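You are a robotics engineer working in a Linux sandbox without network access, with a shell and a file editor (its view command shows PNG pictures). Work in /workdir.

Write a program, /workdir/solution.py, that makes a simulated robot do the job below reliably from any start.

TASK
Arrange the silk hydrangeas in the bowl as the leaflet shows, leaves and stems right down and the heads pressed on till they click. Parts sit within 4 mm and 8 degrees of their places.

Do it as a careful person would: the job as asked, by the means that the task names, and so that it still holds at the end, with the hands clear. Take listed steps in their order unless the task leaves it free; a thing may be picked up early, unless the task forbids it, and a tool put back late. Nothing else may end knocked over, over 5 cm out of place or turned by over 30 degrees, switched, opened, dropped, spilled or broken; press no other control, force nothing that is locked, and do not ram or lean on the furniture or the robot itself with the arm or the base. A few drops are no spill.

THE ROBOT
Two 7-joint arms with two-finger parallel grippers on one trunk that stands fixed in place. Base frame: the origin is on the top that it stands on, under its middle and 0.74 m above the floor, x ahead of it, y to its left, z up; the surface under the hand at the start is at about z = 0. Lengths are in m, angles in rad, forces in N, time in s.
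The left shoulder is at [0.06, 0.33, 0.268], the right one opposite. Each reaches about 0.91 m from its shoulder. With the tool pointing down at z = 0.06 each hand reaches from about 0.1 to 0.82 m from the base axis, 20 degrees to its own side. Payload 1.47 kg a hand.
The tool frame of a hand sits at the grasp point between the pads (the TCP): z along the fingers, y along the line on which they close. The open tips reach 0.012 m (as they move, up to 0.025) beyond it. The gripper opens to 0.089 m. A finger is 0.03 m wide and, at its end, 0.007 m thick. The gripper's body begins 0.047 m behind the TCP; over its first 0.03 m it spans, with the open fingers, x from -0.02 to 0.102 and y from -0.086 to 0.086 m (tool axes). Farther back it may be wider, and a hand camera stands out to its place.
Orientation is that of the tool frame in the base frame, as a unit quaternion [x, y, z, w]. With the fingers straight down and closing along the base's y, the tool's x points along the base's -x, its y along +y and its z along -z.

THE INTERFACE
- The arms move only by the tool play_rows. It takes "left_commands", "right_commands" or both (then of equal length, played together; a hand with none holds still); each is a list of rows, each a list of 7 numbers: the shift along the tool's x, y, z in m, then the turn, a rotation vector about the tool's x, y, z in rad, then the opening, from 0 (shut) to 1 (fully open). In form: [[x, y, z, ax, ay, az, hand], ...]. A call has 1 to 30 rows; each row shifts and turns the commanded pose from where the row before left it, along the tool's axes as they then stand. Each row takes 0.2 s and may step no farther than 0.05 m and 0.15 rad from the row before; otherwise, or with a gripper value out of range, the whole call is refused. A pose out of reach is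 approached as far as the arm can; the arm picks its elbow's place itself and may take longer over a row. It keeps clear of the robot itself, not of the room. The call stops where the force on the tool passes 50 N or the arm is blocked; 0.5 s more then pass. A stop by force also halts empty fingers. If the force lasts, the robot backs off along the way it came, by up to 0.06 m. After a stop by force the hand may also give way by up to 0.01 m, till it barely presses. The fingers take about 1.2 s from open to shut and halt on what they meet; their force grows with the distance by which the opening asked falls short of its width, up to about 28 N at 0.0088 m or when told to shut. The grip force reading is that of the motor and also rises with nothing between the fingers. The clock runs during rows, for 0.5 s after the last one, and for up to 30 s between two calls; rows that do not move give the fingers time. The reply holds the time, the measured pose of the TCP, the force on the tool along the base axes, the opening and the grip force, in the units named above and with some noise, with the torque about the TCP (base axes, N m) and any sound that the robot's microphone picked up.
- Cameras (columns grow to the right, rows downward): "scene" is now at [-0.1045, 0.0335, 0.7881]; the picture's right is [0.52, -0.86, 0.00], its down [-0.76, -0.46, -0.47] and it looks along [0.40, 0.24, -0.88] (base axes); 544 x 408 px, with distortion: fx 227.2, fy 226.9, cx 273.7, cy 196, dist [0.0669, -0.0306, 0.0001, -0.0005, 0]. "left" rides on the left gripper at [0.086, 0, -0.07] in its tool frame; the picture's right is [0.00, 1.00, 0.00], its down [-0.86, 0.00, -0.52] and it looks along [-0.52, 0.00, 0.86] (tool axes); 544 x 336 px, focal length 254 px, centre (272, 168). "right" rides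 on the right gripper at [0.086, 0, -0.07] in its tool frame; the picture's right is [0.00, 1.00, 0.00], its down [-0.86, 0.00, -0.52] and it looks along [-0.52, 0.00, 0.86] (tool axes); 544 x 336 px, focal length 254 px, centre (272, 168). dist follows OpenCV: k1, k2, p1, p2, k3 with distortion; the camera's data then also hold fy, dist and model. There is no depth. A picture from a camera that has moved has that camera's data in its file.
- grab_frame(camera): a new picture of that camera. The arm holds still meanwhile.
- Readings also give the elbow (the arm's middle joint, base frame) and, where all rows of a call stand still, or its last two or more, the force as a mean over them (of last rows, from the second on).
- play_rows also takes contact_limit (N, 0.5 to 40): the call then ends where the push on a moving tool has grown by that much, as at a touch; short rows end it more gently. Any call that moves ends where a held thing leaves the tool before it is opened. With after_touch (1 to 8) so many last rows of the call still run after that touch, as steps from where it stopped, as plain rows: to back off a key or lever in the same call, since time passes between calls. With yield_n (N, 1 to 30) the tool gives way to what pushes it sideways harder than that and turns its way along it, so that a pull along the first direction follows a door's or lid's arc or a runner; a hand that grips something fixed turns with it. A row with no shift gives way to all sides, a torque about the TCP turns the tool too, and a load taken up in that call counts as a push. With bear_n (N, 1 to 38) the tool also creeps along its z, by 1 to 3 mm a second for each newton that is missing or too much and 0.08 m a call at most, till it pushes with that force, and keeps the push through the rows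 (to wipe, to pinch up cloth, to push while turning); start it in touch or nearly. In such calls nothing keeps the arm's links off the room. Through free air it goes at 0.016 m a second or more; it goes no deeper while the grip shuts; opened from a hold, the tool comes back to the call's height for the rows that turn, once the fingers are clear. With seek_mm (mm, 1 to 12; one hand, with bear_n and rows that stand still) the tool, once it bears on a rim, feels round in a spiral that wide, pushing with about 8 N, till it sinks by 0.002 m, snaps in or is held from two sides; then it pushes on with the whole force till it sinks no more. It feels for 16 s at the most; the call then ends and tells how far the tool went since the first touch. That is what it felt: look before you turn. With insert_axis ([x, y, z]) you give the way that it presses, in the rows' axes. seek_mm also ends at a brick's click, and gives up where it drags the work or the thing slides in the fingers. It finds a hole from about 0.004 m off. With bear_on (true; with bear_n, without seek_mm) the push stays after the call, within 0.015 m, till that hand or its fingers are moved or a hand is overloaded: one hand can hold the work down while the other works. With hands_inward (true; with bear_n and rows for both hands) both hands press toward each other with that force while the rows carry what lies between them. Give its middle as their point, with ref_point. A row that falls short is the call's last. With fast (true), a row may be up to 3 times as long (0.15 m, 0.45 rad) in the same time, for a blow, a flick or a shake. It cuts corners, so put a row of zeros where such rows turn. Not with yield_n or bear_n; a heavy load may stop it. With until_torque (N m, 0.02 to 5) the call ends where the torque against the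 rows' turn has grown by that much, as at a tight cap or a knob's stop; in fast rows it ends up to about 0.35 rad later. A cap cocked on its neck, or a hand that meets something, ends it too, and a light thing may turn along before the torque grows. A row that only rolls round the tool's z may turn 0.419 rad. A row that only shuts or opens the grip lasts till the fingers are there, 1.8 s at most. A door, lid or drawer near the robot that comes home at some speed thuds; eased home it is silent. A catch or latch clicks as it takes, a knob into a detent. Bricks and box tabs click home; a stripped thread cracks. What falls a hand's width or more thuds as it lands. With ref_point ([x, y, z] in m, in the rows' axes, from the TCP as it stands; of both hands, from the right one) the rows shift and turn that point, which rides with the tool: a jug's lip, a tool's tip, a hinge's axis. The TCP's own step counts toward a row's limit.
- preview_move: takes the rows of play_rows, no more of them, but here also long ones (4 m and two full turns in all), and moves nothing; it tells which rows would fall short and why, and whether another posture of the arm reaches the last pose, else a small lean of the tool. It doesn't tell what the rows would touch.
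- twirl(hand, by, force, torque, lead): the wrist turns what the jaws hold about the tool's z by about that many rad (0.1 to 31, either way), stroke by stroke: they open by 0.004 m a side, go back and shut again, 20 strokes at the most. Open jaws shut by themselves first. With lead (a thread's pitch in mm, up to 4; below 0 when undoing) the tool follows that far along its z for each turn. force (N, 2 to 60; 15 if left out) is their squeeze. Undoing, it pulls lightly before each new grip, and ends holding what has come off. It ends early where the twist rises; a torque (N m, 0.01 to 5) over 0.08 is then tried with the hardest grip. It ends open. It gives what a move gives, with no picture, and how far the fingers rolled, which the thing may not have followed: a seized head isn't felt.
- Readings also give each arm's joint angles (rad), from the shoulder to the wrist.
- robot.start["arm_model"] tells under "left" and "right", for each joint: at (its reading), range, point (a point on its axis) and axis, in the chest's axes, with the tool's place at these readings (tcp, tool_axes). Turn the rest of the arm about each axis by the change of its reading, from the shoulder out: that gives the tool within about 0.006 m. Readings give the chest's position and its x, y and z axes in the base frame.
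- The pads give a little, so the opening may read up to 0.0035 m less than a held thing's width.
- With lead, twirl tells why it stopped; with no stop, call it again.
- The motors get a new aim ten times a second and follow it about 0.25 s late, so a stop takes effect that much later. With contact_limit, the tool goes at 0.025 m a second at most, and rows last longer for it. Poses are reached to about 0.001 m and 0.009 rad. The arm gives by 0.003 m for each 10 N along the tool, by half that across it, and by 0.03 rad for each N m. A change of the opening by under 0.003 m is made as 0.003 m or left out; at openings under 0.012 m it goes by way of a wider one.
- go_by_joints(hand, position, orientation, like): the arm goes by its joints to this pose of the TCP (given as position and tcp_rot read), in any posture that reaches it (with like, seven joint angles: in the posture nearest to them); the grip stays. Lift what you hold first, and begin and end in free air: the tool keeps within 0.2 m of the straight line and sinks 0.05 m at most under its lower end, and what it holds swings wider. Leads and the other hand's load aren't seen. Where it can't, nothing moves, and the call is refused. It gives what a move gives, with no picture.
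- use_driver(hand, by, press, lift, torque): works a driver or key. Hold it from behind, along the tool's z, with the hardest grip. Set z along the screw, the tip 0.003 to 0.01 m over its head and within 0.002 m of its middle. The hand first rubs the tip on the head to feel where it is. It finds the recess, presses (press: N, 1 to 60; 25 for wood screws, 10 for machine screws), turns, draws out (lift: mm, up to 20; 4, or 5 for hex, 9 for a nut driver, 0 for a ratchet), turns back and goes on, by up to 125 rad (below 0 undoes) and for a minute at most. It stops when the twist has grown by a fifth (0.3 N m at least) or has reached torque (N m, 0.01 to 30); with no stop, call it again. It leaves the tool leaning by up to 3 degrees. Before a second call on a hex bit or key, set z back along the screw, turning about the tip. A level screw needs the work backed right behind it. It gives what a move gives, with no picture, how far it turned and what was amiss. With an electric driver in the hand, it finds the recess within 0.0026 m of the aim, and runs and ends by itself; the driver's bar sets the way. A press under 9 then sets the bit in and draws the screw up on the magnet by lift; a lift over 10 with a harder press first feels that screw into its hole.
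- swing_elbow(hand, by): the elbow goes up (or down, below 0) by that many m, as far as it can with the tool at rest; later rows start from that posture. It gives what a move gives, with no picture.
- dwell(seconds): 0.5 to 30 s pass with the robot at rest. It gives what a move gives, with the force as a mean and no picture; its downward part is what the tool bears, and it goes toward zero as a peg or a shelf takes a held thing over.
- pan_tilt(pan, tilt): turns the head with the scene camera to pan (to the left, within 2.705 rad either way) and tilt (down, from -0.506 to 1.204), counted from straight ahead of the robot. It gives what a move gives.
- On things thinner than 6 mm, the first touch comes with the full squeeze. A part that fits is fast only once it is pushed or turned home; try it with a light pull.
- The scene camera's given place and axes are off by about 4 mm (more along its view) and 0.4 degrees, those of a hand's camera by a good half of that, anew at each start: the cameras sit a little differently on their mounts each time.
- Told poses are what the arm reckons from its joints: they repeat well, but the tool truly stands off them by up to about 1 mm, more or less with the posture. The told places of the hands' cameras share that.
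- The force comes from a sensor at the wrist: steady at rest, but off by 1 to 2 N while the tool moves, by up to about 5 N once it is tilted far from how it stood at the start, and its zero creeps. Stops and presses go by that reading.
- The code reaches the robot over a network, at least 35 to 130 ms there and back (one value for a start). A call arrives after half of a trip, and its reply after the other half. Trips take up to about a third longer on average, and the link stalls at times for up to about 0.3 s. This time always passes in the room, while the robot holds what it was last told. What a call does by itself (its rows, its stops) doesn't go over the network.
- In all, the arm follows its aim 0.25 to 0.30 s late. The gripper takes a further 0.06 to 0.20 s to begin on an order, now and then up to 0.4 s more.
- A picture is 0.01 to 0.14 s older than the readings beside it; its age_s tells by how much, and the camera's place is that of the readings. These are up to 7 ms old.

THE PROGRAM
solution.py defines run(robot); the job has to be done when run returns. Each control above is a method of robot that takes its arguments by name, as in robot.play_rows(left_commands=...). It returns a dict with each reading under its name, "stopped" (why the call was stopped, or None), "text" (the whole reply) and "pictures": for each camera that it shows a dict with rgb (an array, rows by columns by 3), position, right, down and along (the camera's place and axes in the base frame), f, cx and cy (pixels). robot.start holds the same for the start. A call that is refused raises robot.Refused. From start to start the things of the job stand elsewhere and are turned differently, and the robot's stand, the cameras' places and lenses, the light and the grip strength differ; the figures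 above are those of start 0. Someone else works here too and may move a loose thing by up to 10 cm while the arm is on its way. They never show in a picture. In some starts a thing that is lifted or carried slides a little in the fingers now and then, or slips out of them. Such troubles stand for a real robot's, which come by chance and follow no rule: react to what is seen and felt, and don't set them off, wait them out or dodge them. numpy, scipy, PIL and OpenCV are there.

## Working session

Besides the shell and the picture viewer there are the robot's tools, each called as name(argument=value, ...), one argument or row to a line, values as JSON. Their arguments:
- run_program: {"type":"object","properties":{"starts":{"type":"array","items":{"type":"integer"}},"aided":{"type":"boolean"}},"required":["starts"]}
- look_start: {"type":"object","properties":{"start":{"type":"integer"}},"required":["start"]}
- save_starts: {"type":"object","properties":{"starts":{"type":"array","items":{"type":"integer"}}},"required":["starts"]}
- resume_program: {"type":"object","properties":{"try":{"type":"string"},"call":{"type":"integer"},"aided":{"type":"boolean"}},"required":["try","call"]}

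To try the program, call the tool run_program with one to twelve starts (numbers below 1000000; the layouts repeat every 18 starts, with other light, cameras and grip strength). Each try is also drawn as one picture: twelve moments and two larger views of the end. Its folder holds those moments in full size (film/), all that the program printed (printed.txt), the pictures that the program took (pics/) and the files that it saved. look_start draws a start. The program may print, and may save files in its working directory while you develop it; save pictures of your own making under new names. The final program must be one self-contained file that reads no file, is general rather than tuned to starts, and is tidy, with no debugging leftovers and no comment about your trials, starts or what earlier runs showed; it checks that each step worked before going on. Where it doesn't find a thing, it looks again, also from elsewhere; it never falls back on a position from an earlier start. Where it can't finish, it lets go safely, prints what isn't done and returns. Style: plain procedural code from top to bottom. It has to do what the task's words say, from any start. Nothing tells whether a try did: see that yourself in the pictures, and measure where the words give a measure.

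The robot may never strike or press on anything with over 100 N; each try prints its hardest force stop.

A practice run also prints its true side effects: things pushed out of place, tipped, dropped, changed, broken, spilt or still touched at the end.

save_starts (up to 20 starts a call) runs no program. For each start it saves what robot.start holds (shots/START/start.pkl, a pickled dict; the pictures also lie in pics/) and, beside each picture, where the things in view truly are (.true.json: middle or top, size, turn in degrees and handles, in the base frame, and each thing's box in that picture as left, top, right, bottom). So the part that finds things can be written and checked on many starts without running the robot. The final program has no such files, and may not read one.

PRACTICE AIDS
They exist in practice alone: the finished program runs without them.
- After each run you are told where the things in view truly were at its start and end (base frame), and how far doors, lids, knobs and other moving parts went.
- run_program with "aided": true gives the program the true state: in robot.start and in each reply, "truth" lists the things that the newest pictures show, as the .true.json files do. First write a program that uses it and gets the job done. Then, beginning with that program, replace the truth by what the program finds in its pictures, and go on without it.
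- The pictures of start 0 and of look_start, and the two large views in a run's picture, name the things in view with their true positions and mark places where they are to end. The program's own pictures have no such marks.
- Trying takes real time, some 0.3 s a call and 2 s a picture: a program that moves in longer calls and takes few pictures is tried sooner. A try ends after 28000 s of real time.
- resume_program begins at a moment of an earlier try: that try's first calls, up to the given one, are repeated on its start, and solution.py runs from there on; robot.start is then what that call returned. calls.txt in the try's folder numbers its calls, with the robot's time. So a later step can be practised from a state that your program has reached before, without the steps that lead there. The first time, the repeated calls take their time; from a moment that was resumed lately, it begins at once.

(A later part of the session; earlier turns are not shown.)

run_program(
  starts=[36,4,6,8,9,10,11,12,13,15,17,39],
  aided=true,
)

```text
start 36: the program ran to its end; ended at 748 s after 580 calls; force stops 0; side effects: none; picture: runs/013_start36/film.png
truly, at the start (base frame, m): hydrangea leaf middle [0.407, 0.05, 0.027], turned -1.0 degrees; hydrangea leaf middle [0.373, -0.032, 0.038], turned 180.0 degrees; hydrangea leaf middle [0.373, -0.096, 0.038], turned 180.0 degrees; hydrangea leaf middle [0.261, 0.032, 0.038], turned 180.0 degrees; hydrangea leaf middle [0.261, -0.032, 0.038], turned 180.0 degrees; hydrangea leaf middle [0.244, -0.133, 0.019], turned 30.0 degrees; long stem middle [0.402, 0.098, 0.07], turned -90.0 degrees; short stem middle [0.312, 0.098, 0.052], turned -90.0 degrees; short stem middle [0.342, 0.098, 0.052],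 turned -90.0 degrees; short stem middle [0.372, 0.098, 0.052], turned -90.0 degrees; pink hydrangea head middle [0.322, 0.583, 0.049], turned -90.0 degrees; blue hydrangea head middle [0.402, 0.583, 0.049], turned -90.0 degrees; white hydrangea head middle [0.322, 0.663, 0.049], turned -90.0 degrees; white hydrangea head middle [0.322, 0.503, 0.049], turned -90.0 degrees; flower bowl middle [0.297, 0.288, 0.046], turned -90.0 degrees; leaflet middle [0.63, 0.348, 0.133], turned -90.0 degrees
truly, at the end (base frame, m): hydrangea leaf middle [0.399, 0.347, 0.074], turned 30.0 degrees; hydrangea leaf middle [0.297, 0.405, 0.074], turned 90.0 degrees; hydrangea leaf middle [0.298, 0.17, 0.074], turned -90.0 degrees; hydrangea leaf middle [0.195, 0.346, 0.074], turned 150.0 degrees; hydrangea leaf middle [0.196, 0.229, 0.074], turned -150.0 degrees; hydrangea leaf middle [0.4, 0.23, 0.074], turned -30.0 degrees; long stem middle [0.299, 0.287, 0.099], turned -90.0 degrees; short stem middle [0.327, 0.236, 0.081], turned -59.0 degrees; short stem middle [0.267, 0.236, 0.081], turned -61.0 degrees; short stem middle [0.237, 0.287, 0.081], turned -30.0 degrees; short stem middle [0.358, 0.288, 0.081], turned -136.0 degrees; pink hydrangea head middle [0.301, 0.287, 0.165], turned -90.0 degrees; white hydrangea head middle [0.327, 0.34, 0.129], turned -90.0 degrees; blue hydrangea head middle [0.267, 0.339, 0.129], turned -60.0 degrees; white hydrangea head middle [0.237, 0.287, 0.129], turned -90.0 degrees; blue hydrangea head middle [0.267, 0.236, 0.129], turned -120.0 degrees
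The arrangement is complete.

start 4: the program ran to its end; ended at 673 s after 490 calls; force stops 0; side effects: none; picture: runs/013_start4/film.png
truly, at the start (base frame, m): hydrangea leaf middle [0.373, 0.032, 0.038], turned -180.0 degrees; hydrangea leaf middle [0.373, -0.032, 0.038], turned -180.0 degrees; hydrangea leaf middle [0.486, -0.053, 0.023], turned -103.0 degrees; hydrangea leaf middle [0.261, 0.032, 0.038], turned -180.0 degrees; hydrangea leaf middle [0.261, -0.032, 0.038], turned -180.0 degrees; hydrangea leaf middle [0.261, -0.096, 0.038], turned -180.0 degrees; long stem middle [0.402, 0.098, 0.07], turned -90.0 degrees; short stem middle [0.222, 0.098, 0.052], turned -90.0 degrees; short stem middle [0.252, 0.098, 0.052], turned -90.0 degrees; short stem middle [0.282, 0.098, 0.052], turned -90.0 degrees; short stem middle [0.312, 0.098, 0.052], turned -90.0 degrees; short stem middle [0.342, 0.098, 0.052], turned -90.0 degrees; short stem middle [0.372, 0.098, 0.052], turned -90.0 degrees; pink hydrangea head middle [0.322, 0.583, 0.049], turned -90.0 degrees; blue hydrangea head middle [0.402, 0.583, 0.049], turned -90.0 degrees; white hydrangea head middle [0.322, 0.663, 0.049], turned -90.0 degrees
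truly, at the end (base frame, m): hydrangea leaf middle [0.195, 0.229, 0.074], turned -150.0 degrees; hydrangea leaf middle [0.195, 0.347, 0.074], turned 150.0 degrees; hydrangea leaf middle [0.399, 0.229, 0.074], turned -30.0 degrees; hydrangea leaf middle [0.297, 0.406, 0.074], turned 90.0 degrees; hydrangea leaf middle [0.297, 0.17, 0.074], turned -90.0 degrees; hydrangea leaf middle [0.399, 0.347, 0.074], turned 30.0 degrees; long stem middle [0.298, 0.288, 0.099], turned -90.0 degrees; short stem middle [0.237, 0.288, 0.081], turned -32.0 degrees; short stem middle [0.327, 0.236, 0.081], turned -58.0 degrees; short stem middle [0.267, 0.236, 0.081], turned -61.0 degrees; short stem middle [0.357, 0.288, 0.081], turned -44.0 degrees; pink hydrangea head middle [0.3, 0.288, 0.165], turned -90.0 degrees; white hydrangea head middle [0.327, 0.34, 0.129], turned -91.0 degrees; blue hydrangea head middle [0.267, 0.34, 0.129], turned -60.0 degrees; white hydrangea head middle [0.237, 0.288, 0.129], turned -90.0 degrees; blue hydrangea head middle [0.267, 0.236, 0.129], turned -120.0 degrees
The arrangement is complete.

start 6: the program ran to its end; ended at 691 s after 539 calls; force stops 0; side effects: none; picture: runs/013_start6/film.png
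truly, at the start (base frame, m): hydrangea leaf middle [0.482, 0.067, 0.016], turned 3.0 degrees; hydrangea leaf middle [0.482, -0.058, 0.023], turned -97.0 degrees; hydrangea leaf middle [0.373, -0.096, 0.038], turned -180.0 degrees; hydrangea leaf middle [0.261, 0.032, 0.038], turned -180.0 degrees; hydrangea leaf middle [0.261, -0.032, 0.038], turned -180.0 degrees; hydrangea leaf middle [0.261, -0.096, 0.038], turned -180.0 degrees; long stem middle [0.402, 0.098, 0.07], turned -90.0 degrees; short stem middle [0.312, 0.098, 0.052], turned -90.0 degrees; short stem middle [0.342, 0.098, 0.052], turned -90.0 degrees; short stem middle [0.372, 0.098, 0.052], turned -90.0 degrees; pink hydrangea head middle [0.322, 0.583, 0.049], turned -90.0 degrees; white hydrangea head middle [0.242, 0.663, 0.049], turned -90.0 degrees; blue hydrangea head middle [0.402, 0.583, 0.049], turned -90.0 degrees; white hydrangea head middle [0.322, 0.663, 0.049], turned -90.0 degrees; blue hydrangea head middle [0.242, 0.503, 0.049], turned -90.0 degrees; white hydrangea head middle [0.322, 0.503, 0.049], turned -90.0 degrees
truly, at the end (base frame, m): hydrangea leaf middle [0.399, 0.229, 0.074], turned -30.0 degrees; hydrangea leaf middle [0.399, 0.347, 0.074], turned 30.0 degrees; hydrangea leaf middle [0.297, 0.171, 0.074], turned -90.0 degrees; hydrangea leaf middle [0.195, 0.346, 0.074], turned 150.0 degrees; hydrangea leaf middle [0.195, 0.23, 0.074], turned -150.0 degrees; hydrangea leaf middle [0.297, 0.406, 0.074], turned 90.0 degrees; long stem middle [0.297, 0.288, 0.099], turned -90.0 degrees; short stem middle [0.357, 0.288, 0.081], turned -149.0 degrees; short stem middle [0.327, 0.236, 0.081], turned -119.0 degrees; short stem middle [0.268, 0.236, 0.081], turned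 -62.0 degrees; short stem middle [0.237, 0.288, 0.081], turned -60.0 degrees; pink hydrangea head middle [0.297, 0.288, 0.165], turned -90.0 degrees; white hydrangea head middle [0.327, 0.34, 0.129], turned -90.0 degrees; blue hydrangea head middle [0.357, 0.288, 0.129], turned -180.0 degrees; white hydrangea head middle [0.237, 0.288, 0.129], turned -91.0 degrees; blue hydrangea head middle [0.269, 0.234, 0.129], turned -120.0 degrees
The arrangement is complete.

start 8: the program ran to its end; ended at 702 s after 510 calls; force stops 6, the hardest at 50 N; side effects: none; picture: runs/013_start8/film.png
truly, at the start (base frame, m): hydrangea leaf middle [0.48, 0.016, 0.016], turned -160.0 degrees; hydrangea leaf middle [0.373, -0.032, 0.038], turned 180.0 degrees; hydrangea leaf middle [0.373, -0.096, 0.038], turned 180.0 degrees; hydrangea leaf middle [0.261, 0.032, 0.038], turned 180.0 degrees; hydrangea leaf middle [0.261, -0.032, 0.038], turned 180.0 degrees; hydrangea leaf middle [0.218, -0.123, 0.009], turned 140.0 degrees; long stem middle [0.402, 0.098, 0.07], turned -90.0 degrees; short stem middle [0.222, 0.098, 0.052], turned -90.0 degrees; short stem middle [0.252, 0.098, 0.052], turned -90.0 degrees; short stem middle [0.282, 0.098, 0.052], turned -90.0 degrees; short stem middle [0.312, 0.098, 0.052], turned -90.0 degrees; short stem middle [0.342, 0.098, 0.052], turned -90.0 degrees; short stem middle [0.372, 0.098, 0.052], turned -90.0 degrees; pink hydrangea head middle [0.322, 0.583, 0.049], turned -90.0 degrees; blue hydrangea head middle [0.402, 0.583, 0.049], turned -90.0 degrees; white hydrangea head middle [0.322, 0.663, 0.049], turned -90.0 degrees
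truly, at the end (base frame, m): hydrangea leaf middle [0.296, 0.406, 0.074], turned 90.0 degrees; hydrangea leaf middle [0.398, 0.348, 0.074], turned 30.0 degrees; hydrangea leaf middle [0.297, 0.171, 0.074], turned -90.0 degrees; hydrangea leaf middle [0.195, 0.229, 0.074], turned -150.0 degrees; hydrangea leaf middle [0.218, -0.123, 0.009], turned 140.0 degrees; long stem middle [0.402, 0.098, 0.07], turned -90.0 degrees; short stem middle [0.222, 0.098, 0.052], turned -90.0 degrees; short stem middle [0.252, 0.098, 0.052], turned -90.0 degrees; short stem middle [0.282, 0.098, 0.052], turned -90.0 degrees; short stem middle [0.312, 0.098, 0.052], turned -90.0 degrees; short stem middle [0.342, 0.098, 0.052], turned -90.0 degrees; short stem middle [0.372, 0.098, 0.052], turned -90.0 degrees; pink hydrangea head middle [0.322, 0.583, 0.049], turned -90.0 degrees; blue hydrangea head middle [0.402, 0.583, 0.049], turned -90.0 degrees; white hydrangea head middle [0.322, 0.663, 0.049], turned -90.0 degrees; white hydrangea head middle [0.322, 0.503, 0.049], turned -90.0 degrees
Giving up: there were too many failed attempts.
Not in place: leaf, long stem, short stem, short stem, short stem, short stem, short stem, short stem, white head, white head, white head, blue head, blue head, blue head, pink head.

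start 9: the program ran to its end; ended at 683 s after 511 calls; force stops 0; side effects: none; picture: runs/013_start9/film.png
truly, at the start (base frame, m): hydrangea leaf middle [0.373, 0.032, 0.038], turned 180.0 degrees; hydrangea leaf middle [0.5, -0.026, 0.016], turned 60.0 degrees; hydrangea leaf middle [0.373, -0.096, 0.038], turned 180.0 degrees; hydrangea leaf middle [0.261, 0.032, 0.038], turned 180.0 degrees; hydrangea leaf middle [0.261, -0.032, 0.038], turned 180.0 degrees; hydrangea leaf middle [0.261, -0.096, 0.038], turned 180.0 degrees; long stem middle [0.402, 0.098, 0.07], turned -90.0 degrees; short stem middle [0.312, 0.098, 0.052], turned -90.0 degrees; short stem middle [0.342, 0.098, 0.052], turned -90.0 degrees; short stem middle [0.372, 0.098, 0.052], turned -90.0 degrees; pink hydrangea head middle [0.322, 0.583, 0.049], turned -90.0 degrees; white hydrangea head middle [0.242, 0.663, 0.049], turned -90.0 degrees; blue hydrangea head middle [0.402, 0.583, 0.049], turned -90.0 degrees; white hydrangea head middle [0.322, 0.663, 0.049], turned -90.0 degrees; blue hydrangea head middle [0.242, 0.503, 0.049], turned -90.0 degrees; white hydrangea head middle [0.322, 0.503, 0.049], turned -90.0 degrees
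truly, at the end (base frame, m): hydrangea leaf middle [0.195, 0.347, 0.074], turned 150.0 degrees; hydrangea leaf middle [0.399, 0.229, 0.074], turned -30.0 degrees; hydrangea leaf middle [0.399, 0.347, 0.074], turned 30.0 degrees; hydrangea leaf middle [0.196, 0.229, 0.074], turned -150.0 degrees; hydrangea leaf middle [0.297, 0.405, 0.074], turned 90.0 degrees; hydrangea leaf middle [0.297, 0.17, 0.074], turned -90.0 degrees; long stem middle [0.297, 0.288, 0.099], turned -89.0 degrees; short stem middle [0.357, 0.288, 0.081], turned -150.0 degrees; short stem middle [0.237, 0.288, 0.081], turned -149.0 degrees; short stem middle [0.327, 0.236, 0.081], turned -118.0 degrees; short stem middle [0.268, 0.235, 0.081], turned -61.0 degrees; pink hydrangea head middle [0.297, 0.288, 0.165], turned -89.0 degrees; white hydrangea head middle [0.327, 0.34, 0.129], turned -89.0 degrees; blue hydrangea head middle [0.357, 0.288, 0.129], turned -180.0 degrees; white hydrangea head middle [0.237, 0.288, 0.129], turned -90.0 degrees; blue hydrangea head middle [0.269, 0.234, 0.129], turned -120.0 degrees
The arrangement is complete.

start 10: the program ran to its end; ended at 1005 s after 733 calls; force stops 0; side effects: none; picture: runs/013_start10/film.png
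truly, at the start (base frame, m): hydrangea leaf middle [0.373, 0.032, 0.038], turned -180.0 degrees; hydrangea leaf middle [0.373, -0.032, 0.038], turned -180.0 degrees; hydrangea leaf middle [0.477, -0.043, 0.023], turned 65.0 degrees; hydrangea leaf middle [0.261, 0.032, 0.038], turned -180.0 degrees; hydrangea leaf middle [0.261, -0.032, 0.038], turned -180.0 degrees; hydrangea leaf middle [0.261, -0.096, 0.038], turned -180.0 degrees; long stem middle [0.402, 0.098, 0.07], turned -90.0 degrees; short stem middle [0.372, 0.098, 0.052], turned -90.0 degrees; pink hydrangea head middle [0.322, 0.583, 0.049], turned -90.0 degrees; blue hydrangea head middle [0.402, 0.583, 0.049], turned -90.0 degrees; white hydrangea head middle [0.322, 0.663, 0.049], turned -90.0 degrees; white hydrangea head middle [0.322, 0.503, 0.049], turned -90.0 degrees; purple face cloth middle [0.606, -0.021, 0.027], its own corners [[0.63, 0.092, 0.003], [0.665, -0.027, 0.005], [0.569, -0.134, 0.003], [0.666, 0.002, 0.039]], 22% lying open; flower bowl middle [0.297, 0.288, 0.046], turned -90.0 degrees; leaflet middle [0.626, 0.335, 0.133], turned -89.0 degrees; flower work board middle [0.357, 0.288, 0.019], turned -90.0 degrees
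truly, at the end (base frame, m): hydrangea leaf middle [0.412, 0.313, 0.074], turned 16.0 degrees; hydrangea leaf middle [0.328, 0.394, 0.074], turned 76.0 degrees; hydrangea leaf middle [0.385, 0.199, 0.074], turned -44.0 degrees; hydrangea leaf middle [0.215, 0.361, 0.074], turned 136.0 degrees; hydrangea leaf middle [0.187, 0.247, 0.074], turned -164.0 degrees; hydrangea leaf middle [0.272, 0.166, 0.074], turned -104.0 degrees; long stem middle [0.299, 0.28, 0.099], turned -112.0 degrees; short stem middle [0.341, 0.324, 0.081], turned -133.0 degrees; short stem middle [0.282, 0.338, 0.081], turned -107.0 degrees; short stem middle [0.316, 0.222, 0.081], turned -134.0 degrees; short stem middle [0.259, 0.236, 0.081], turned -59.0 degrees; short stem middle [0.358, 0.266, 0.081], turned -180.0 degrees; pink hydrangea head middle [0.322, 0.583, 0.049], turned -90.0 degrees; white hydrangea head middle [0.341, 0.324, 0.129], turned 99.0 degrees; blue hydrangea head middle [0.402, 0.583, 0.049], turned -90.0 degrees; white hydrangea head middle [0.327, 0.259, 0.099], turned -70.0 degrees
 rows[first:first + 30]}, **limits))
               ~~~~~~~~~~~~~~~~~~~^^^^^^^^^^^^^^^^^^^^^^^^^^^^^^^^^^^^^^^^^^^^^^^^^^^^^^^^^^
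  File "solution.py", line 1393, in g
    if rig.reply['t'] > _TMAX: raise SystemError('time')
                               ^^^^^^^^^^^^^^^^^^^^^^^^^
SystemError: time

start 11: the program ran to its end; ended at 749 s after 552 calls; force stops 4, the hardest at 50 N; side effects: none; picture: runs/013_start11/film.png
truly, at the start (base frame, m): hydrangea leaf middle [0.373, 0.032, 0.038], turned -180.0 degrees; hydrangea leaf middle [0.477, 0.003, 0.016], turned -174.0 degrees; hydrangea leaf middle [0.373, -0.096, 0.038], turned -180.0 degrees; hydrangea leaf middle [0.261, 0.032, 0.038], turned -180.0 degrees; hydrangea leaf middle [0.261, -0.032, 0.038], turned -180.0 degrees; hydrangea leaf middle [0.261, -0.096, 0.038], turned -180.0 degrees; long stem middle [0.402, 0.098, 0.07], turned -90.0 degrees; short stem middle [0.222, 0.098, 0.052], turned -90.0 degrees; short stem middle [0.252, 0.098, 0.052], turned -90.0 degrees; short stem middle [0.282, 0.098, 0.052], turned -90.0 degrees; short stem middle [0.312, 0.098, 0.052], turned -90.0 degrees; short stem middle [0.342, 0.098, 0.052], turned -90.0 degrees; short stem middle [0.372, 0.098, 0.052], turned -90.0 degrees; pink hydrangea head middle [0.322, 0.583, 0.049], turned -90.0 degrees; white hydrangea head middle [0.242, 0.663, 0.049], turned -90.0 degrees; blue hydrangea head middle [0.402, 0.583, 0.049], turned -90.0 degrees
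truly, at the end (base frame, m): hydrangea leaf middle [0.399, 0.23, 0.074], turned -30.0 degrees; hydrangea leaf middle [0.195, 0.346, 0.074], turned 150.0 degrees; hydrangea leaf middle [0.399, 0.347, 0.074], turned 30.0 degrees; hydrangea leaf middle [0.196, 0.229, 0.074], turned -150.0 degrees; hydrangea leaf middle [0.296, 0.406, 0.074], turned 90.0 degrees; hydrangea leaf middle [0.298, 0.17, 0.074], turned -90.0 degrees; long stem middle [0.298, 0.288, 0.099], turned -115.0 degrees; short stem middle [0.357, 0.288, 0.081], turned -150.0 degrees; short stem middle [0.327, 0.236, 0.081], turned -58.0 degrees; short stem middle [0.267, 0.236, 0.081], turned -68.0 degrees; short stem middle [0.237, 0.288, 0.081], turned -23.0 degrees; pink hydrangea head middle [0.3, 0.287, 0.165], turned -90.0 degrees; white hydrangea head middle [0.327, 0.34, 0.129], turned -89.0 degrees; blue hydrangea head middle [0.267, 0.34, 0.129], turned -60.0 degrees; white hydrangea head middle [0.236, 0.288, 0.129], turned -90.0 degrees; blue hydrangea head middle [0.267, 0.236, 0.129], turned -120.0 degrees
The arrangement is complete.

start 12: the program ran to its end; ended at 709 s after 518 calls; force stops 0; side effects: none; picture: runs/013_start12/film.png
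truly, at the start (base frame, m): hydrangea leaf middle [0.501, -0.005, 0.015], turned -46.0 degrees; hydrangea leaf middle [0.373, -0.032, 0.038], turned 180.0 degrees; hydrangea leaf middle [0.373, -0.096, 0.038], turned 180.0 degrees; hydrangea leaf middle [0.261, 0.032, 0.038], turned 180.0 degrees; hydrangea leaf middle [0.261, -0.032, 0.038], turned 180.0 degrees; hydrangea leaf middle [0.261, -0.096, 0.038], turned 180.0 degrees; long stem middle [0.402, 0.098, 0.07], turned -90.0 degrees; short stem middle [0.222, 0.098, 0.052], turned -90.0 degrees; short stem middle [0.252, 0.098, 0.052], turned -90.0 degrees; short stem middle [0.282, 0.098, 0.052], turned -90.0 degrees; short stem middle [0.312, 0.098, 0.052], turned -90.0 degrees; short stem middle [0.342, 0.098, 0.052], turned -90.0 degrees; short stem middle [0.372, 0.098, 0.052], turned -90.0 degrees; pink hydrangea head middle [0.322, 0.583, 0.049], turned -90.0 degrees; white hydrangea head middle [0.242, 0.663, 0.049], turned -90.0 degrees; blue hydrangea head middle [0.402, 0.583, 0.049], turned -90.0 degrees
truly, at the end (base frame, m): hydrangea leaf middle [0.399, 0.229, 0.074], turned -30.0 degrees; hydrangea leaf middle [0.298, 0.406, 0.074], turned 90.0 degrees; hydrangea leaf middle [0.399, 0.347, 0.074], turned 30.0 degrees; hydrangea leaf middle [0.196, 0.347, 0.074], turned 150.0 degrees; hydrangea leaf middle [0.195, 0.23, 0.074], turned -150.0 degrees; hydrangea leaf middle [0.297, 0.17, 0.074], turned -90.0 degrees; long stem middle [0.298, 0.288, 0.099], turned -90.0 degrees; short stem middle [0.237, 0.288, 0.081], turned -150.0 degrees; short stem middle [0.327, 0.236, 0.081], turned -59.0 degrees; short stem middle [0.267, 0.236, 0.081], turned -61.0 degrees; short stem middle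 [0.358, 0.288, 0.081], turned -44.0 degrees; pink hydrangea head middle [0.301, 0.288, 0.165], turned -90.0 degrees; white hydrangea head middle [0.33, 0.34, 0.129], turned -89.0 degrees; blue hydrangea head middle [0.267, 0.34, 0.129], turned -60.0 degrees; white hydrangea head middle [0.237, 0.288, 0.129], turned -91.0 degrees; blue hydrangea head middle [0.267, 0.236, 0.129], turned -120.0 degrees
The arrangement is complete.

start 13: the program ran to its end; ended at 299 s after 256 calls; force stops 0; side effects: none; picture: runs/013_start13/film.png
truly, at the start (base frame, m): hydrangea leaf middle [0.373, 0.032, 0.038], turned 180.0 degrees; hydrangea leaf middle [0.373, -0.032, 0.038], turned 180.0 degrees; hydrangea leaf middle [0.373, -0.096, 0.038], turned 180.0 degrees; hydrangea leaf middle [0.261, 0.032, 0.038], turned 180.0 degrees; hydrangea leaf middle [0.261, -0.032, 0.038], turned 180.0 degrees; hydrangea leaf middle [0.251, -0.115, 0.023], turned -7.0 degrees; long stem middle [0.402, 0.098, 0.07], turned -90.0 degrees; short stem middle [0.222, 0.098, 0.052], turned -90.0 degrees; short stem middle [0.252, 0.098, 0.052], turned -90.0 degrees; short stem middle [0.282, 0.098, 0.052], turned -90.0 degrees; short stem middle [0.312, 0.098, 0.052], turned -90.0 degrees; short stem middle [0.342, 0.098, 0.052], turned -90.0 degrees; short stem middle [0.372, 0.098, 0.052], turned -90.0 degrees; pink hydrangea head middle [0.322, 0.583, 0.049], turned -90.0 degrees; white hydrangea head middle [0.242, 0.663, 0.049], turned -90.0 degrees; blue hydrangea head middle [0.402, 0.583, 0.049], turned -90.0 degrees
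truly, at the end (base frame, m): hydrangea leaf middle [0.195, 0.229, 0.074], turned -150.0 degrees; hydrangea leaf middle [0.297, 0.406, 0.074], turned 90.0 degrees; hydrangea leaf middle [0.297, 0.17, 0.074], turned -90.0 degrees; hydrangea leaf middle [0.195, 0.347, 0.074], turned 150.0 degrees; hydrangea leaf middle [0.297, 0.09, 0.042], turned -78.0 degrees; hydrangea leaf middle [0.251, -0.115, 0.023], turned -7.0 degrees; long stem middle [0.402, 0.098, 0.07], turned -90.0 degrees; short stem middle [0.222, 0.098, 0.052], turned -90.0 degrees; short stem middle [0.252, 0.098, 0.052], turned -90.0 degrees; short stem middle [0.282, 0.099, 0.052], turned -90.0 degrees; short stem middle [0.342, 0.098, 0.052], turned -90.0 degrees; short stem middle [0.372, 0.098, 0.052], turned -90.0 degrees; pink hydrangea head middle [0.322, 0.583, 0.049], turned -90.0 degrees; white hydrangea head middle [0.242, 0.663, 0.049], turned -90.0 degrees; blue hydrangea head middle [0.402, 0.583, 0.049], turned -90.0 degrees; white hydrangea head middle [0.322, 0.663, 0.049], turned -90.0 degrees
Giving up: there were too many failed attempts.
Not in place: leaf, leaf, long stem, short stem, short stem, short stem, short stem, short stem, short stem, white head, white head, white head, blue head, blue head, blue head, pink head.

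start 15: the program ran to its end; ended at 888 s after 663 calls; force stops 7, the hardest at 50 N; side effects: none; picture: runs/013_start15/film.png
truly, at the start (base frame, m): hydrangea leaf middle [0.488, 0.037, 0.016], turned 146.0 degrees; hydrangea leaf middle [0.373, -0.032, 0.038], turned -180.0 degrees; hydrangea leaf middle [0.373, -0.096, 0.038], turned -180.0 degrees; hydrangea leaf middle [0.261, 0.032, 0.038], turned -180.0 degrees; hydrangea leaf middle [0.261, -0.032, 0.038], turned -180.0 degrees; hydrangea leaf middle [0.261, -0.096, 0.038], turned -180.0 degrees; long stem middle [0.402, 0.098, 0.07], turned -90.0 degrees; short stem middle [0.312, 0.098, 0.052], turned -90.0 degrees; short stem middle [0.342, 0.098, 0.052], turned -90.0 degrees; short stem middle [0.372, 0.098, 0.052], turned -90.0 degrees; pink hydrangea head middle [0.322, 0.583, 0.049], turned -90.0 degrees; blue hydrangea head middle [0.402, 0.583, 0.049], turned -90.0 degrees; white hydrangea head middle [0.322, 0.663, 0.049], turned -90.0 degrees; white hydrangea head middle [0.322, 0.503, 0.049], turned -90.0 degrees; purple face cloth middle [0.606, -0.021, 0.027], its own corners [[0.63, 0.092, 0.003], [0.665, -0.027, 0.005], [0.569, -0.134, 0.003], [0.666, 0.002, 0.039]], 22% lying open; flower bowl middle [0.297, 0.288, 0.046], turned -90.0 degrees
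truly, at the end (base frame, m): hydrangea leaf middle [0.399, 0.229, 0.074], turned -30.0 degrees; hydrangea leaf middle [0.298, 0.406, 0.074], turned 90.0 degrees; hydrangea leaf middle [0.399, 0.347, 0.074], turned 30.0 degrees; hydrangea leaf middle [0.195, 0.347, 0.074], turned 150.0 degrees; hydrangea leaf middle [0.195, 0.23, 0.074], turned -150.0 degrees; hydrangea leaf middle [0.297, 0.17, 0.074], turned -90.0 degrees; long stem middle [0.297, 0.288, 0.099], turned -90.0 degrees; short stem middle [0.327, 0.236, 0.081], turned -104.0 degrees; short stem middle [0.268, 0.236, 0.081], turned -119.0 degrees; short stem middle [0.237, 0.288, 0.081], turned -120.0 degrees; short stem middle [0.358, 0.288, 0.081], turned 31.0 degrees; pink hydrangea head middle [0.297, 0.288, 0.165], turned -90.0 degrees; white hydrangea head middle [0.327, 0.34, 0.129], turned -90.0 degrees; blue hydrangea head middle [0.357, 0.288, 0.129], turned 0.0 degrees; white hydrangea head middle [0.237, 0.288, 0.129], turned -90.0 degrees; blue hydrangea head middle [0.269, 0.235, 0.129], turned -120.0 degrees
The arrangement is complete.

start 17: the program ran to its end; ended at 651 s after 505 calls; force stops 0; side effects: none; picture: runs/013_start17/film.png
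truly, at the start (base frame, m): hydrangea leaf middle [0.373, 0.032, 0.038], turned -180.0 degrees; hydrangea leaf middle [0.485, -0.022, 0.023], turned -90.0 degrees; hydrangea leaf middle [0.373, -0.096, 0.038], turned -180.0 degrees; hydrangea leaf middle [0.261, 0.032, 0.038], turned -180.0 degrees; hydrangea leaf middle [0.261, -0.032, 0.038], turned -180.0 degrees; hydrangea leaf middle [0.261, -0.096, 0.038], turned -180.0 degrees; long stem middle [0.402, 0.098, 0.07], turned -90.0 degrees; short stem middle [0.222, 0.098, 0.052], turned -90.0 degrees; short stem middle [0.282, 0.098, 0.052], turned -90.0 degrees; short stem middle [0.372, 0.098, 0.052], turned -90.0 degrees; pink hydrangea head middle [0.322, 0.583, 0.049], turned -90.0 degrees; blue hydrangea head middle [0.402, 0.583, 0.049], turned -90.0 degrees; white hydrangea head middle [0.322, 0.663, 0.049], turned -90.0 degrees; white hydrangea head middle [0.322, 0.503, 0.049], turned -90.0 degrees; flower bowl middle [0.297, 0.288, 0.046], turned -90.0 degrees; leaflet middle [0.63, 0.348, 0.133], turned -90.0 degrees
truly, at the end (base frame, m): hydrangea leaf middle [0.399, 0.347, 0.074], turned 30.0 degrees; hydrangea leaf middle [0.399, 0.23, 0.074], turned -30.0 degrees; hydrangea leaf middle [0.298, 0.171, 0.074], turned -90.0 degrees; hydrangea leaf middle [0.195, 0.229, 0.074], turned -150.0 degrees; hydrangea leaf middle [0.195, 0.346, 0.074], turned 150.0 degrees; hydrangea leaf middle [0.297, 0.406, 0.074], turned 90.0 degrees; long stem middle [0.298, 0.287, 0.099], turned -90.0 degrees; short stem middle [0.327, 0.236, 0.081], turned -118.0 degrees; short stem middle [0.268, 0.236, 0.081], turned -61.0 degrees; short stem middle [0.357, 0.288, 0.081], turned -30.0 degrees; short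 stem middle [0.237, 0.288, 0.081], turned -70.0 degrees; pink hydrangea head middle [0.3, 0.285, 0.165], turned -90.0 degrees; white hydrangea head middle [0.327, 0.34, 0.129], turned -90.0 degrees; blue hydrangea head middle [0.357, 0.288, 0.129], turned 0.0 degrees; white hydrangea head middle [0.236, 0.288, 0.129], turned -71.0 degrees; blue hydrangea head middle [0.269, 0.235, 0.129], turned -120.0 degrees
The arrangement is complete.

start 39: the program ran to its end; ended at 620 s after 459 calls; force stops 0; side effects: none; picture: runs/013_start39/film.png
truly, at the start (base frame, m): hydrangea leaf middle [0.373, 0.032, 0.038], turned -180.0 degrees; hydrangea leaf middle [0.373, -0.032, 0.038], turned -180.0 degrees; hydrangea leaf middle [0.373, -0.096, 0.038], turned -180.0 degrees; hydrangea leaf middle [0.261, 0.032, 0.038], turned -180.0 degrees; hydrangea leaf middle [0.261, -0.032, 0.038], turned -180.0 degrees; hydrangea leaf middle [0.261, -0.096, 0.038], turned -180.0 degrees; long stem middle [0.402, 0.098, 0.07], turned -90.0 degrees; short stem middle [0.222, 0.098, 0.052], turned -90.0 degrees; short stem middle [0.252, 0.098, 0.052], turned -90.0 degrees; short stem middle [0.282, 0.098, 0.052], turned -90.0 degrees; short stem middle [0.312, 0.098, 0.052], turned -90.0 degrees; short stem middle [0.342, 0.098, 0.052], turned -90.0 degrees; short stem middle [0.372, 0.098, 0.052], turned -90.0 degrees; pink hydrangea head middle [0.322, 0.583, 0.049], turned -90.0 degrees; white hydrangea head middle [0.242, 0.663, 0.049], turned -90.0 degrees; blue hydrangea head middle [0.402, 0.583, 0.049], turned -90.0 degrees
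truly, at the end (base frame, m): hydrangea leaf middle [0.399, 0.229, 0.074], turned -30.0 degrees; hydrangea leaf middle [0.297, 0.406, 0.074], turned 90.0 degrees; hydrangea leaf middle [0.297, 0.17, 0.074], turned -90.0 degrees; hydrangea leaf middle [0.195, 0.347, 0.074], turned 150.0 degrees; hydrangea leaf middle [0.195, 0.229, 0.074], turned -150.0 degrees; hydrangea leaf middle [0.399, 0.347, 0.074], turned 30.0 degrees; long stem middle [0.297, 0.288, 0.099], turned -90.0 degrees; short stem middle [0.357, 0.288, 0.081], turned -30.0 degrees; short stem middle [0.327, 0.236, 0.081], turned -120.0 degrees; short stem middle [0.268, 0.236, 0.081], turned -61.0 degrees; short stem middle [0.237, 0.288, 0.081], turned -44.0 degrees; pink hydrangea head middle [0.297, 0.288, 0.165], turned -90.0 degrees; white hydrangea head middle [0.327, 0.341, 0.129], turned -90.0 degrees; blue hydrangea head middle [0.267, 0.34, 0.129], turned -60.0 degrees; white hydrangea head middle [0.237, 0.288, 0.129], turned -90.0 degrees; blue hydrangea head middle [0.269, 0.234, 0.129], turned -120.0 degrees
The arrangement is complete.
```

```bash
cd /workdir; for s in 36 4 6 8 9 10 11 12 13 15 17 39; do echo "== $s"; grep -h "PRINT Try\|SET_DOWN\|BOWL?\|HANDOVER\|seat .* False" runs/013_start$s/out.txt | sed 's/PRINT Trying again: //' | awk '{t=$1; $1=""; if ($0==p) n++; else {if (n) printf " x%d", n+1; printf "%s%s%s", (NR>1?"; ":""), t, $0; n=0}; p=$0} END {if (n) printf " x%d", n+1; print ""}' | cut -c1-1300; done
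```

```text
== 36
148.9 the leaf stopped 16 mm above its seat.; 159.3 the leaf shifted in the fingers.; 173.4 the leaf stopped 16 mm above its seat.; 183.3 the leaf shifted in the fingers.; 234.9 HANDOVER left; 264.5 HANDOVER right x2
== 4
128.9 the leaf stopped 16 mm above its seat. x2
== 6
58.6 HANDOVER left; 84.2 HANDOVER right; 136.0 the leaf shifted in the fingers.; 235.4 the leaf stopped 17 mm above its seat.; 508.0 HANDOVER left; 520.1 the white head shifted in the left hand.
== 8
70.2 the leaf stopped 2 mm above its seat.; 91.2 the leaf stopped 12 mm above its seat.; 116.0 the left hand cannot get there.; 138.2 the left hand was stopped on its way. x3; 334.2 the leaf stopped 19 mm above its seat.; 362.4 the leaf was not gripped.; 385.2 the left hand cannot get there.; 389.6 the leaf is no longer where it was. x3; 473.2 the leaf was not gripped.; 491.5 the right hand cannot get there.; 503.3 the leaf was not gripped. x2; 559.9 the left hand cannot get there.; 571.0 the leaf was not gripped.; 590.4 the right hand cannot get there.; 601.3 the leaf was not gripped. x4
== 9
123.8 the leaf stopped 16 mm above its seat.; 227.5 HANDOVER right; 402.6 the short stem shifted in the fingers.
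== 10
432.1 HANDOVER left; 442.8 the white head shifted in the left hand.; 473.4 the white head slipped out of the left hand.; 513.2 HANDOVER left; 522.5 the white head shifted in the left hand.; 548.3 the white head slipped out of the left hand.; 607.1 the white head was not gripped. x2; 655.9 HANDOVER left; 689.2 HANDOVER right; 762.4 the white head was not gripped.; 830.4 HANDOVER right; 860.5 BOWL? v196 0.05 [ 0.6 -0.2 -0. -0. 0. -0.5]; 871.7 the bowl is not to be seen.; 900.7 the white head slipped out of the left hand.; 915.0 the bowl is not to be seen.; 946.4 the white head was not gripped.; 958.8 there is no way to take the white head.; 986.0 the white head was not gripped.
== 11
73.3 the leaf stopped 18 mm above its seat.; 88.7 the left hand was stopped on its way.; 115.4 the left hand cannot get there.; 139.7 the left hand was stopped on its way.
== 12
187.2 the leaf stopped 20 mm above its seat.; 226.2 HANDOVER right; 504.9 HANDOVER left; 515.4 the white head shifted in the left hand.
== 13
92.2 the leaf stopped 16 mm above its seat.; 152.1 the leaf slipped out of the left hand.; 214.5 the left hand cannot get there.; 224.0 the leaf was not gripped.; 253.9 the left hand cannot get there. x14
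== 15
67.1 the leaf stopped 16 mm above its seat.; 83.1 the left hand was stopped on its way. x6; 252.9 the leaf stopped 15 mm above its seat. x2; 305.3 the leaf shifted in the fingers.; 320.3 the leaf stopped 16 mm above its seat.; 420.7 the leaf shifted in the fingers.; 469.6 the long stem shifted in the fingers.
== 17
60.9 HANDOVER left; 88.6 HANDOVER right
== 39
```

```bash
cd /workdir; sed -n '/ 5[0-9]\.[0-9] /,/ 14[0-9]\.[0-9] /p' runs/013_start15/out.txt | cut -c1-260 | uniq -f1 | head -50
```

```text
  50.5    close left True 11.3 24.9 [-0.4  0.3  0.2]
  61.0    hold inspect v12 2 0.82 [-1.5 -0.5  1.5 -1.1  0.2  0. ] ERR [ 0.8 -0.1 -1.6] tilt 1.2/1
  61.0   put_in [-62.0, 36.0, -20.0] yaw 150
  63.2    hold put_in v14 2 0.61 [-0.6  0.1  0.7  0.3 -0.  -0.1] ERR [ 1.4 -0.6 -0.2] tilt 0.1/0
  65.8    sink 7 high 15.6 False [0.  0.1] [-0.8  0.3  0. ] True
  67.1 PRINT Trying again: the leaf stopped 16 mm above its seat.
  74.7    hold inspect v17 3 0.89 [ 0.4 -0.  -0.6  0.1 -1.3 -0.7] ERR [ 0.4  0.7 -1.3] tilt 1.3/1
  74.7   put_in [-62.0, 36.0, -20.0] yaw 150
  76.9   play travel left False {} [ 2.  -0.8 -8.   0.   4.6  0.5] [-6.9  2.9 17.4] []
  78.2   play swing left False {} [ 5.5  0.8  7.6 -0.3 -4.4 -0.4] [-0.2  0.3  0.2] []
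  80.8   play travel left False {} [ 2.1 -0.8 -8.5  0.4  4.4  0.6] [-11.2   7.5  21.2] []
  83.1   play travel left False {} [ 2.7 -0.8 -9.9  0.3  0.6  0.7] [-1.1  0.8  1. ] ['stops so far: 1, the hardest at 50 N', 'stopped in row 7 (right hand): the force on the tool passed its limit at 50 N (the readings are from after the stop) (hand on the othe
  83.1 PRINT Trying again: the left hand was stopped on its way.
  84.8   play make_way right False {} [17.4  1.9  5.3 -0.7  1.5  2.9] [-0.1  0.8 -0.2] ['stops so far: 1, the hardest at 50 N']
  85.6   play swing right True {} [-0.1 -0.5  0.1 -0.2  0.1  0.1] [-0.1  0.8 -0.5] ['stops so far: 1, the hardest at 50 N']
  88.3   swing right True [ 0.8  0.1 -0.2  0.1  0.  -0. ] ['stops so far: 1, the hardest at 50 N']
  88.3   play travel right True {} [ 0.8  0.1 -0.2  0.1  0.  -0. ] [ 0.  -0.3  0.1] ['stops so far: 1, the hardest at 50 N']
  90.0   play travel left True {} [-0.2  0.1  0.  -0.1  0.1 -0.2] [-0.5  0.7 -0.2] ['stops so far: 1, the hardest at 50 N']
  92.4   swing right True [ 0.5  0.3 -0.2 -0.3  0.1  0.1] ['stops so far: 1, the hardest at 50 N']
  93.4   play travel right True {} [ 0.3 -0.6  0.  -0.2  0.1 -0. ] [ 0.2  0.4 -0.5] ['stops so far: 1, the hardest at 50 N']
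  95.6   play travel right True {} [-0.   0.2 -0.5  0.1  0.2 -0. ] [ 0.2  0.7 -0.1] ['stops so far: 1, the hardest at 50 N']
  95.6    hold inspect v20 3 0.91 [-0.3  0.   0.6  0.1  0.4  0.1] ERR [ 0.4  0.4 -0.8] tilt 0.5/1
  95.6   put_in [-62.0, 36.0, -20.0] yaw 150
  97.8   play travel left False {} [ 2.9 -0.9 -9.2  0.5  5.   0.6] [-8.6  0.1 19.5] ['stops so far: 1, the hardest at 50 N']
  99.2   play swing left False {} [ 5.3  0.3  8.8 -0.4 -4.9 -0.6] [-0.4  0.5  0. ] ['stops so far: 1, the hardest at 50 N']
 100.1   swing left True [-0.3 -0.1 -0.   0.2  0.2 -0.2] ['stops so far: 1, the hardest at 50 N']
 101.6   play travel left False {} [ 2.1 -0.7 -7.9  0.3  4.9  0.5] [-10.1   3.1  18.1] ['stops so far: 1, the hardest at 50 N']
 104.1   play travel left False {} [ 2.9 -0.4 -5.1  0.5  0.1  0.5] [-0.1  0.4 -0.1] ['stops so far: 2, the hardest at 50 N', 'stopped in row 7 (left hand): the force on the tool passed its limit at 50 N (the readings are from after the stop); the commanded pos
 104.1 PRINT Trying again: the left hand was stopped on its way.
 105.7   play make_way right False {} [20.2  0.   2.  -0.6  0.7  3.5] [0.6 0.7 0.2] ['stops so far: 2, the hardest at 50 N']
 106.6   play swing right True {} [ 0.3  0.1  0.  -0.2  0.1  0.1] [-0.1  0.5  0.1] ['stops so far: 2, the hardest at 50 N']
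 108.5   swing right True [ 0.  -0.2  0.3 -0.  -0.3 -0.1] ['stops so far: 2, the hardest at 50 N']
 108.5   play travel right True {} [ 0.  -0.2  0.3 -0.  -0.3 -0.1] [ 0.1 -0.1  0.1] ['stops so far: 2, the hardest at 50 N']
 110.2   play travel left True {} [-1.3  0.   0.5 -0.3  0.4  0.3] [-0.5  0.5  0.1] ['stops so far: 2, the hardest at 50 N']
 112.5   swing right True [ 0.3 -0.1  0.2  0.  -0.1  0.1] ['stops so far: 2, the hardest at 50 N']
 113.4   play travel right True {} [ 0.1  0.4 -0.1 -0.  -0.3 -0. ] [-0.1  0.8 -0.3] ['stops so far: 2, the hardest at 50 N']
 115.6   play travel right True {} [-0.  -0.2 -0.3 -0.2  0.1  0.2] [0.2 0.7 0. ] ['stops so far: 2, the hardest at 50 N']
 115.6    hold inspect v23 3 0.83 [-0.1  0.1 -0.7  0.3 -0.4 -0.1] ERR [ 0.5  0.8 -1.2] tilt 0.6/1
 115.6   put_in [-62.0, 36.0, -20.0] yaw 151
 117.8   play travel left False {} [ 1.8 -0.8 -8.5  0.2  5.4  0.3] [-5.4  5.1 14.2] ['stops so far: 2, the hardest at 50 N']
 119.0   play swing left False {} [ 5.9  0.7  8.1 -0.3 -5.3 -0.4] [-0.2  0.6  0.2] ['stops so far: 2, the hardest at 50 N']
 119.9   swing left True [-0.1 -0.7 -0.3 -0.3  0.3 -0.3] ['stops so far: 2, the hardest at 50 N']
 121.2   play travel left False {} [ 1.7 -0.8 -8.5  0.4  5.4  0.4] [-12.8   6.4  17.3] ['stops so far: 2, the hardest at 50 N']
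 123.5   play travel left False {} [ 1.5 -0.4 -8.1  0.2 -1.   0.7] [0.  0.5 0.1] ['stops so far: 3, the hardest at 50 N', 'stopped in row 7 (left hand): the force on the tool passed its limit at 50 N (the readings are from after the stop) (hand on the other ar
 123.5 PRINT Trying again: the left hand was stopped on its way.
 126.2   play make_way left True {} [-0.3  0.2  1.  -0.2  0.2 -0.1] [-0.2  0.3  0. ] ['stops so far: 3, the hardest at 50 N']
 127.0   play swing right False {} [25.4 -1.2  6.2 -1.   1.3  3.2] [0.3 0.4 0.1] ['stops so far: 3, the hardest at 50 N']
 128.0   play swing right True {} [-0.1  0.1  0.8  0.1 -0.1 -0.3] [-0.1  0.9  0.1] ['stops so far: 3, the hardest at 50 N']
 129.9   swing right True [ -0.    0.2 -20.6   0.1  -0.    0.2] ['stops so far: 3, the hardest at 50 N']
 130.8   play travel right True {} [-0.1 -0.2 -0.7  0.1 -0.1  0.2] [0.2 0.  0. ] ['stops so far: 3, the hardest at 50 N']
```

```bash
cd /workdir; for s in 36 4 6 8 9 11 12 13 15; do grep -B6 "PRINT.*leaf stopped" runs/013_start$s/out.txt | grep "hold\|put_in\|sink 7" | sed "s/^/$s /" | cut -c1-150; done | head -60
```

```text
36  142.7    hold inspect v33 2 0.64 [-1.2 -0.4 -0.1 -0.7 -1.1  0.3] ERR [ 0.4  0.7 -0.7] tilt 1.3/1
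36  142.7   put_in [-0.0, -72.0, -20.0] yaw -90
36  145.2    hold put_in v35 2 0.74 [0.3 0.6 1.4 1.  1.2 0.7] ERR [ 0.6  0.2 -0.2] tilt 1.6/2
36  147.7    sink 7 high 16.0 False [ 0.2 -0.3] [-0.2 -0.4 -0.2] True
36  156.7   put_in [-0.0, -72.0, -20.0] yaw -90
36  159.3    hold put_in v40 2 0.64 [0.4 0.3 1.8 0.5 1.5 0.9] ERR [ 0.3  0.2 -0. ] tilt 1.9/2
36  167.1    hold inspect v43 3 0.61 [-0.5 -0.2  0.5 -0.2  0.3 -0.1] ERR [ 0.7  0.9 -0.8] tilt 0.5/2
36  167.1   put_in [-0.0, -72.0, -20.0] yaw -90
36  172.1    sink 7 high 16.1 False [ 0.8 -0.1] [-0.5 -0.2  0.3] True
4  121.2    hold inspect v26 2 0.69 [-0.6  0.3  0.9  0.4  0.   0.7] ERR [-0.5 -0.9 -0.2] tilt 0.5/0
4  121.2   put_in [0.0, 72.0, -20.0] yaw 89
4  124.0    hold put_in v28 2 0.69 [-0.2 -0.   0.8  0.1  0.6 -0.1] ERR [-0.3 -1.2 -0.2] tilt 0.4/0
4  127.7    sink 7 high 15.7 False [-0.3  0.5] [-0.2  0.8 -0.2] True
4  166.8    hold inspect v38 2 0.63 [ 0.4 -0.5 -0.  -0.8 -1.7  0.1] ERR [ 0.4  0.2 -0.1] tilt 1.8/0
4  166.8   put_in [-0.0, -72.0, -20.0] yaw -90
4  169.6    hold put_in v40 2 0.79 [0.4 0.7 1.2 1.  1.1 0.2] ERR [ 0.9 -0.6  0.2] tilt 1.5/2
4  172.4    sink 7 high 16.4 False [ 0.4 -0.5] [-0.3  0.1  0. ] True
6  230.1    hold inspect v53 2 0.63 [-2.4  0.1  2.9  0.   1.  -0.3] ERR [-0.  -0.7 -0.7] tilt 1.0/0
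6  230.1   put_in [62.0, 36.0, -20.0] yaw 30
6  231.9    hold put_in v55 2 0.79 [ 0.8 -0.1 -0.3 -0.2 -1.3 -0.1] ERR [-0.6 -0.5  0. ] tilt 1.4/1
6  234.2    sink 7 high 17.0 False [ 0.4 -0.4] [ 0.1 -0.3 -0.5] True
8   62.5    hold inspect v12 2 0.80 [-0.7 -0.2  1.5 -0.2  0.6  0.5] ERR [ 1.4  0.1 -0.9] tilt 0.7/1
8   62.5   put_in [-62.0, 36.0, -20.0] yaw 150
8   64.7    hold put_in v14 2 0.66 [ 0.2  0.2 -0.2  0.6 -0.3  0.1] ERR [ 1.3  0.3 -0.5] tilt 0.7/1
8   69.0    sink 7 high 2.4 False [ 0.5 -0.1] [ 1.1 -0.2  1.3] True
8   77.1   put_in [-62.0, 36.0, -20.0] yaw 150
8   86.2    hold put_in v19 2 0.66 [0.1 0.1 0.2 0.2 0.2 0.1] ERR [1.9 1.1 0.4] tilt 1.4/1
8   90.0    sink 7 high 11.6 False [-0.1 -0.8] [ 2.3 -1.2  1.4] True
8  330.4    hold put_in v64 2 0.81 [ 1.6 -0.1 -0.2 -0.3 -1.7  0.2] ERR [-0.2  0.5  0.3] tilt 1.7/0
8  331.5   play put_in left True {} [ 0.3 -0.1 -0.1 -0.2  0.1  0. ] [-0.3  0.5  0.1] ['stops so far: 6, the hardest at 50 N']
8  333.0    sink 7 high 19.2 False [ 1.  -0.3] [-1.   0.2  0.5] True
8  334.2   play put_in left True {} [ 1.1  0.7 -0.1  0.   0.   0. ] [-0.4  0.5  0.1] ['stops so far: 6, the hardest at 50 N']
9  117.0    hold inspect v26 2 0.79 [-1.1  0.5 -0.6  0.6 -0.1 -0.5] ERR [-0.4  0.8 -0.6] tilt 0.8/1
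9  117.0   put_in [0.0, 72.0, -20.0] yaw 91
9  119.8    hold put_in v28 2 0.64 [-1.  -0.2  0.8 -0.1  0.5  0.1] ERR [ 0.3 -0.1 -0.1] tilt 0.5/1
9  122.6    sink 7 high 15.9 False [0.  0.4] [0.1 0.6 0.3] True
11   65.8    hold inspect v13 2 0.72 [-0.9 -0.1  1.4 -0.1 -0.  -0.1] ERR [-0.2 -0.2 -0.5] tilt 0.2/1
11   65.8   put_in [-62.0, 36.0, -20.0] yaw 150
11   68.7    hold put_in v15 2 0.61 [-1.2  0.3  0.7  0.4  0.8  0.1] ERR [ 0.9 -0.4 -0.3] tilt 0.8/1
11   72.1    sink 7 high 18.0 False [ 0.8 -0.1] [-0.9  0.2  0.8] True
12  181.3    hold inspect v40 2 0.54 [-2.1  0.2  2.1  0.3  0.7 -0.1] ERR [-1.5  0.2  1. ] tilt 0.7/0
12  181.3   put_in [62.0, 36.0, -20.0] yaw 30
12  183.4    hold put_in v42 2 0.84 [ 1.1 -0.3 -0.9 -0.6 -0.1  0.2] ERR [0.2 0.6 0.1] tilt 0.7/1
12  186.0    sink 7 high 19.8 False [ 0.9 -0.1] [-0.1 -0.3 -0.1] True
13   85.6    hold inspect v19 2 0.45 [-1.   0.1  1.3  0.1 -0.7 -0.3] ERR [ 0.   0.4 -0.3] tilt 0.6/1
13   85.6   put_in [-62.0, -36.0, -20.0] yaw -150
13   87.5    hold put_in v21 2 0.71 [-0.5  0.2  0.1  0.7  0.1 -0.1] ERR [ 0.4  1.6 -1. ] tilt 0.8/1
13   90.2    sink 7 high 15.8 False [ 0.2 -0.1] [-0.4  0.3 -0.4] True
15   61.0    hold inspect v12 2 0.82 [-1.5 -0.5  1.5 -1.1  0.2  0. ] ERR [ 0.8 -0.1 -1.6] tilt 1.2/1
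15   61.0   put_in [-62.0, 36.0, -20.0] yaw 150
15   63.2    hold put_in v14 2 0.61 [-0.6  0.1  0.7  0.3 -0.  -0.1] ERR [ 1.4 -0.6 -0.2] tilt 0.1/0
15   65.8    sink 7 high 15.6 False [0.  0.1] [-0.8  0.3  0. ] True
15  248.9    hold put_in v44 2 0.76 [-0.1  0.2  0.2  0.6 -0.1 -0.4] ERR [ 0.5  0.6 -0.6] tilt 0.5/1
15  250.0   play put_in left True {} [ 0.2  0.2 -0.7  0.1 -0.1 -0. ] [-0.4  0.4  0.1] ['stops so far: 8, the hardest at 50 N']
15  251.7    sink 7 high 15.4 False [ 0.2 -0.1] [-0.5  0.8  0. ] True
15  252.9   play put_in left True {} [ 0.2 -0.1  0.2  0.   0.   0. ] [-0.7  0.4 -0.2] ['stops so far: 8, the hardest at 50 N']
15  261.2    hold put_in v49 2 0.80 [ 0.3  0.3 -0.4  0.5 -0.   0.2] ERR [ 0.5  0.3 -0.3] tilt 0.8/1
15  262.3   play put_in left True {} [-0.6 -0.   0.4 -0.3 -0.1 -0. ] [-0.3  0.4  0.2] ['stops so far: 8, the hardest at 50 N']
15  264.0    sink 7 high 15.1 False [ 0.1 -0.2] [-1.1  0.2  0. ] True
15  265.2   play put_in left True {} [-0.1  0.5 -0.4  0.4  0.1 -0. ] [-0.5  0.7 -0.1] ['stops so far: 8, the hardest at 50 N']
```

```bash
cd /workdir; awk '{print}' runs/013_start15/calls.txt | sed -n '48,66p' | cut -c1-170; grep -h "sink 7" runs/01[23]_start*/out.txt | awk '{h=$5; b=(h>14)?"a>14":(h>8)?"b8-14":(h>2.2)?"c2-8":(h>1)?"d1-2":(h>0)?"e0-1":(h>-1)?"f-1-0":"g<-1"; n[b]++} END {for (k in n) print k, n[k]}' | sort
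```

```text
48 74.8 s grab_frame
49 74.9 s grab_frame
50 76.9 s play_rows
51 78.2 s play_rows
52 79.6 s go_by_joints
53 80.8 s play_rows
54 83.1 s play_rows
55 84.8 s play_rows
56 85.6 s play_rows
57 88.3 s go_by_joints
58 90.0 s play_rows
59 92.4 s go_by_joints
60 93.4 s play_rows
61 93.5 s grab_frame
62 95.6 s play_rows
63 95.7 s grab_frame
64 95.8 s grab_frame
65 97.8 s play_rows
66 99.2 s play_rows
a>14 15
b8-14 4
c2-8 56
d1-2 52
e0-1 111
f-1-0 74
g<-1 15
```

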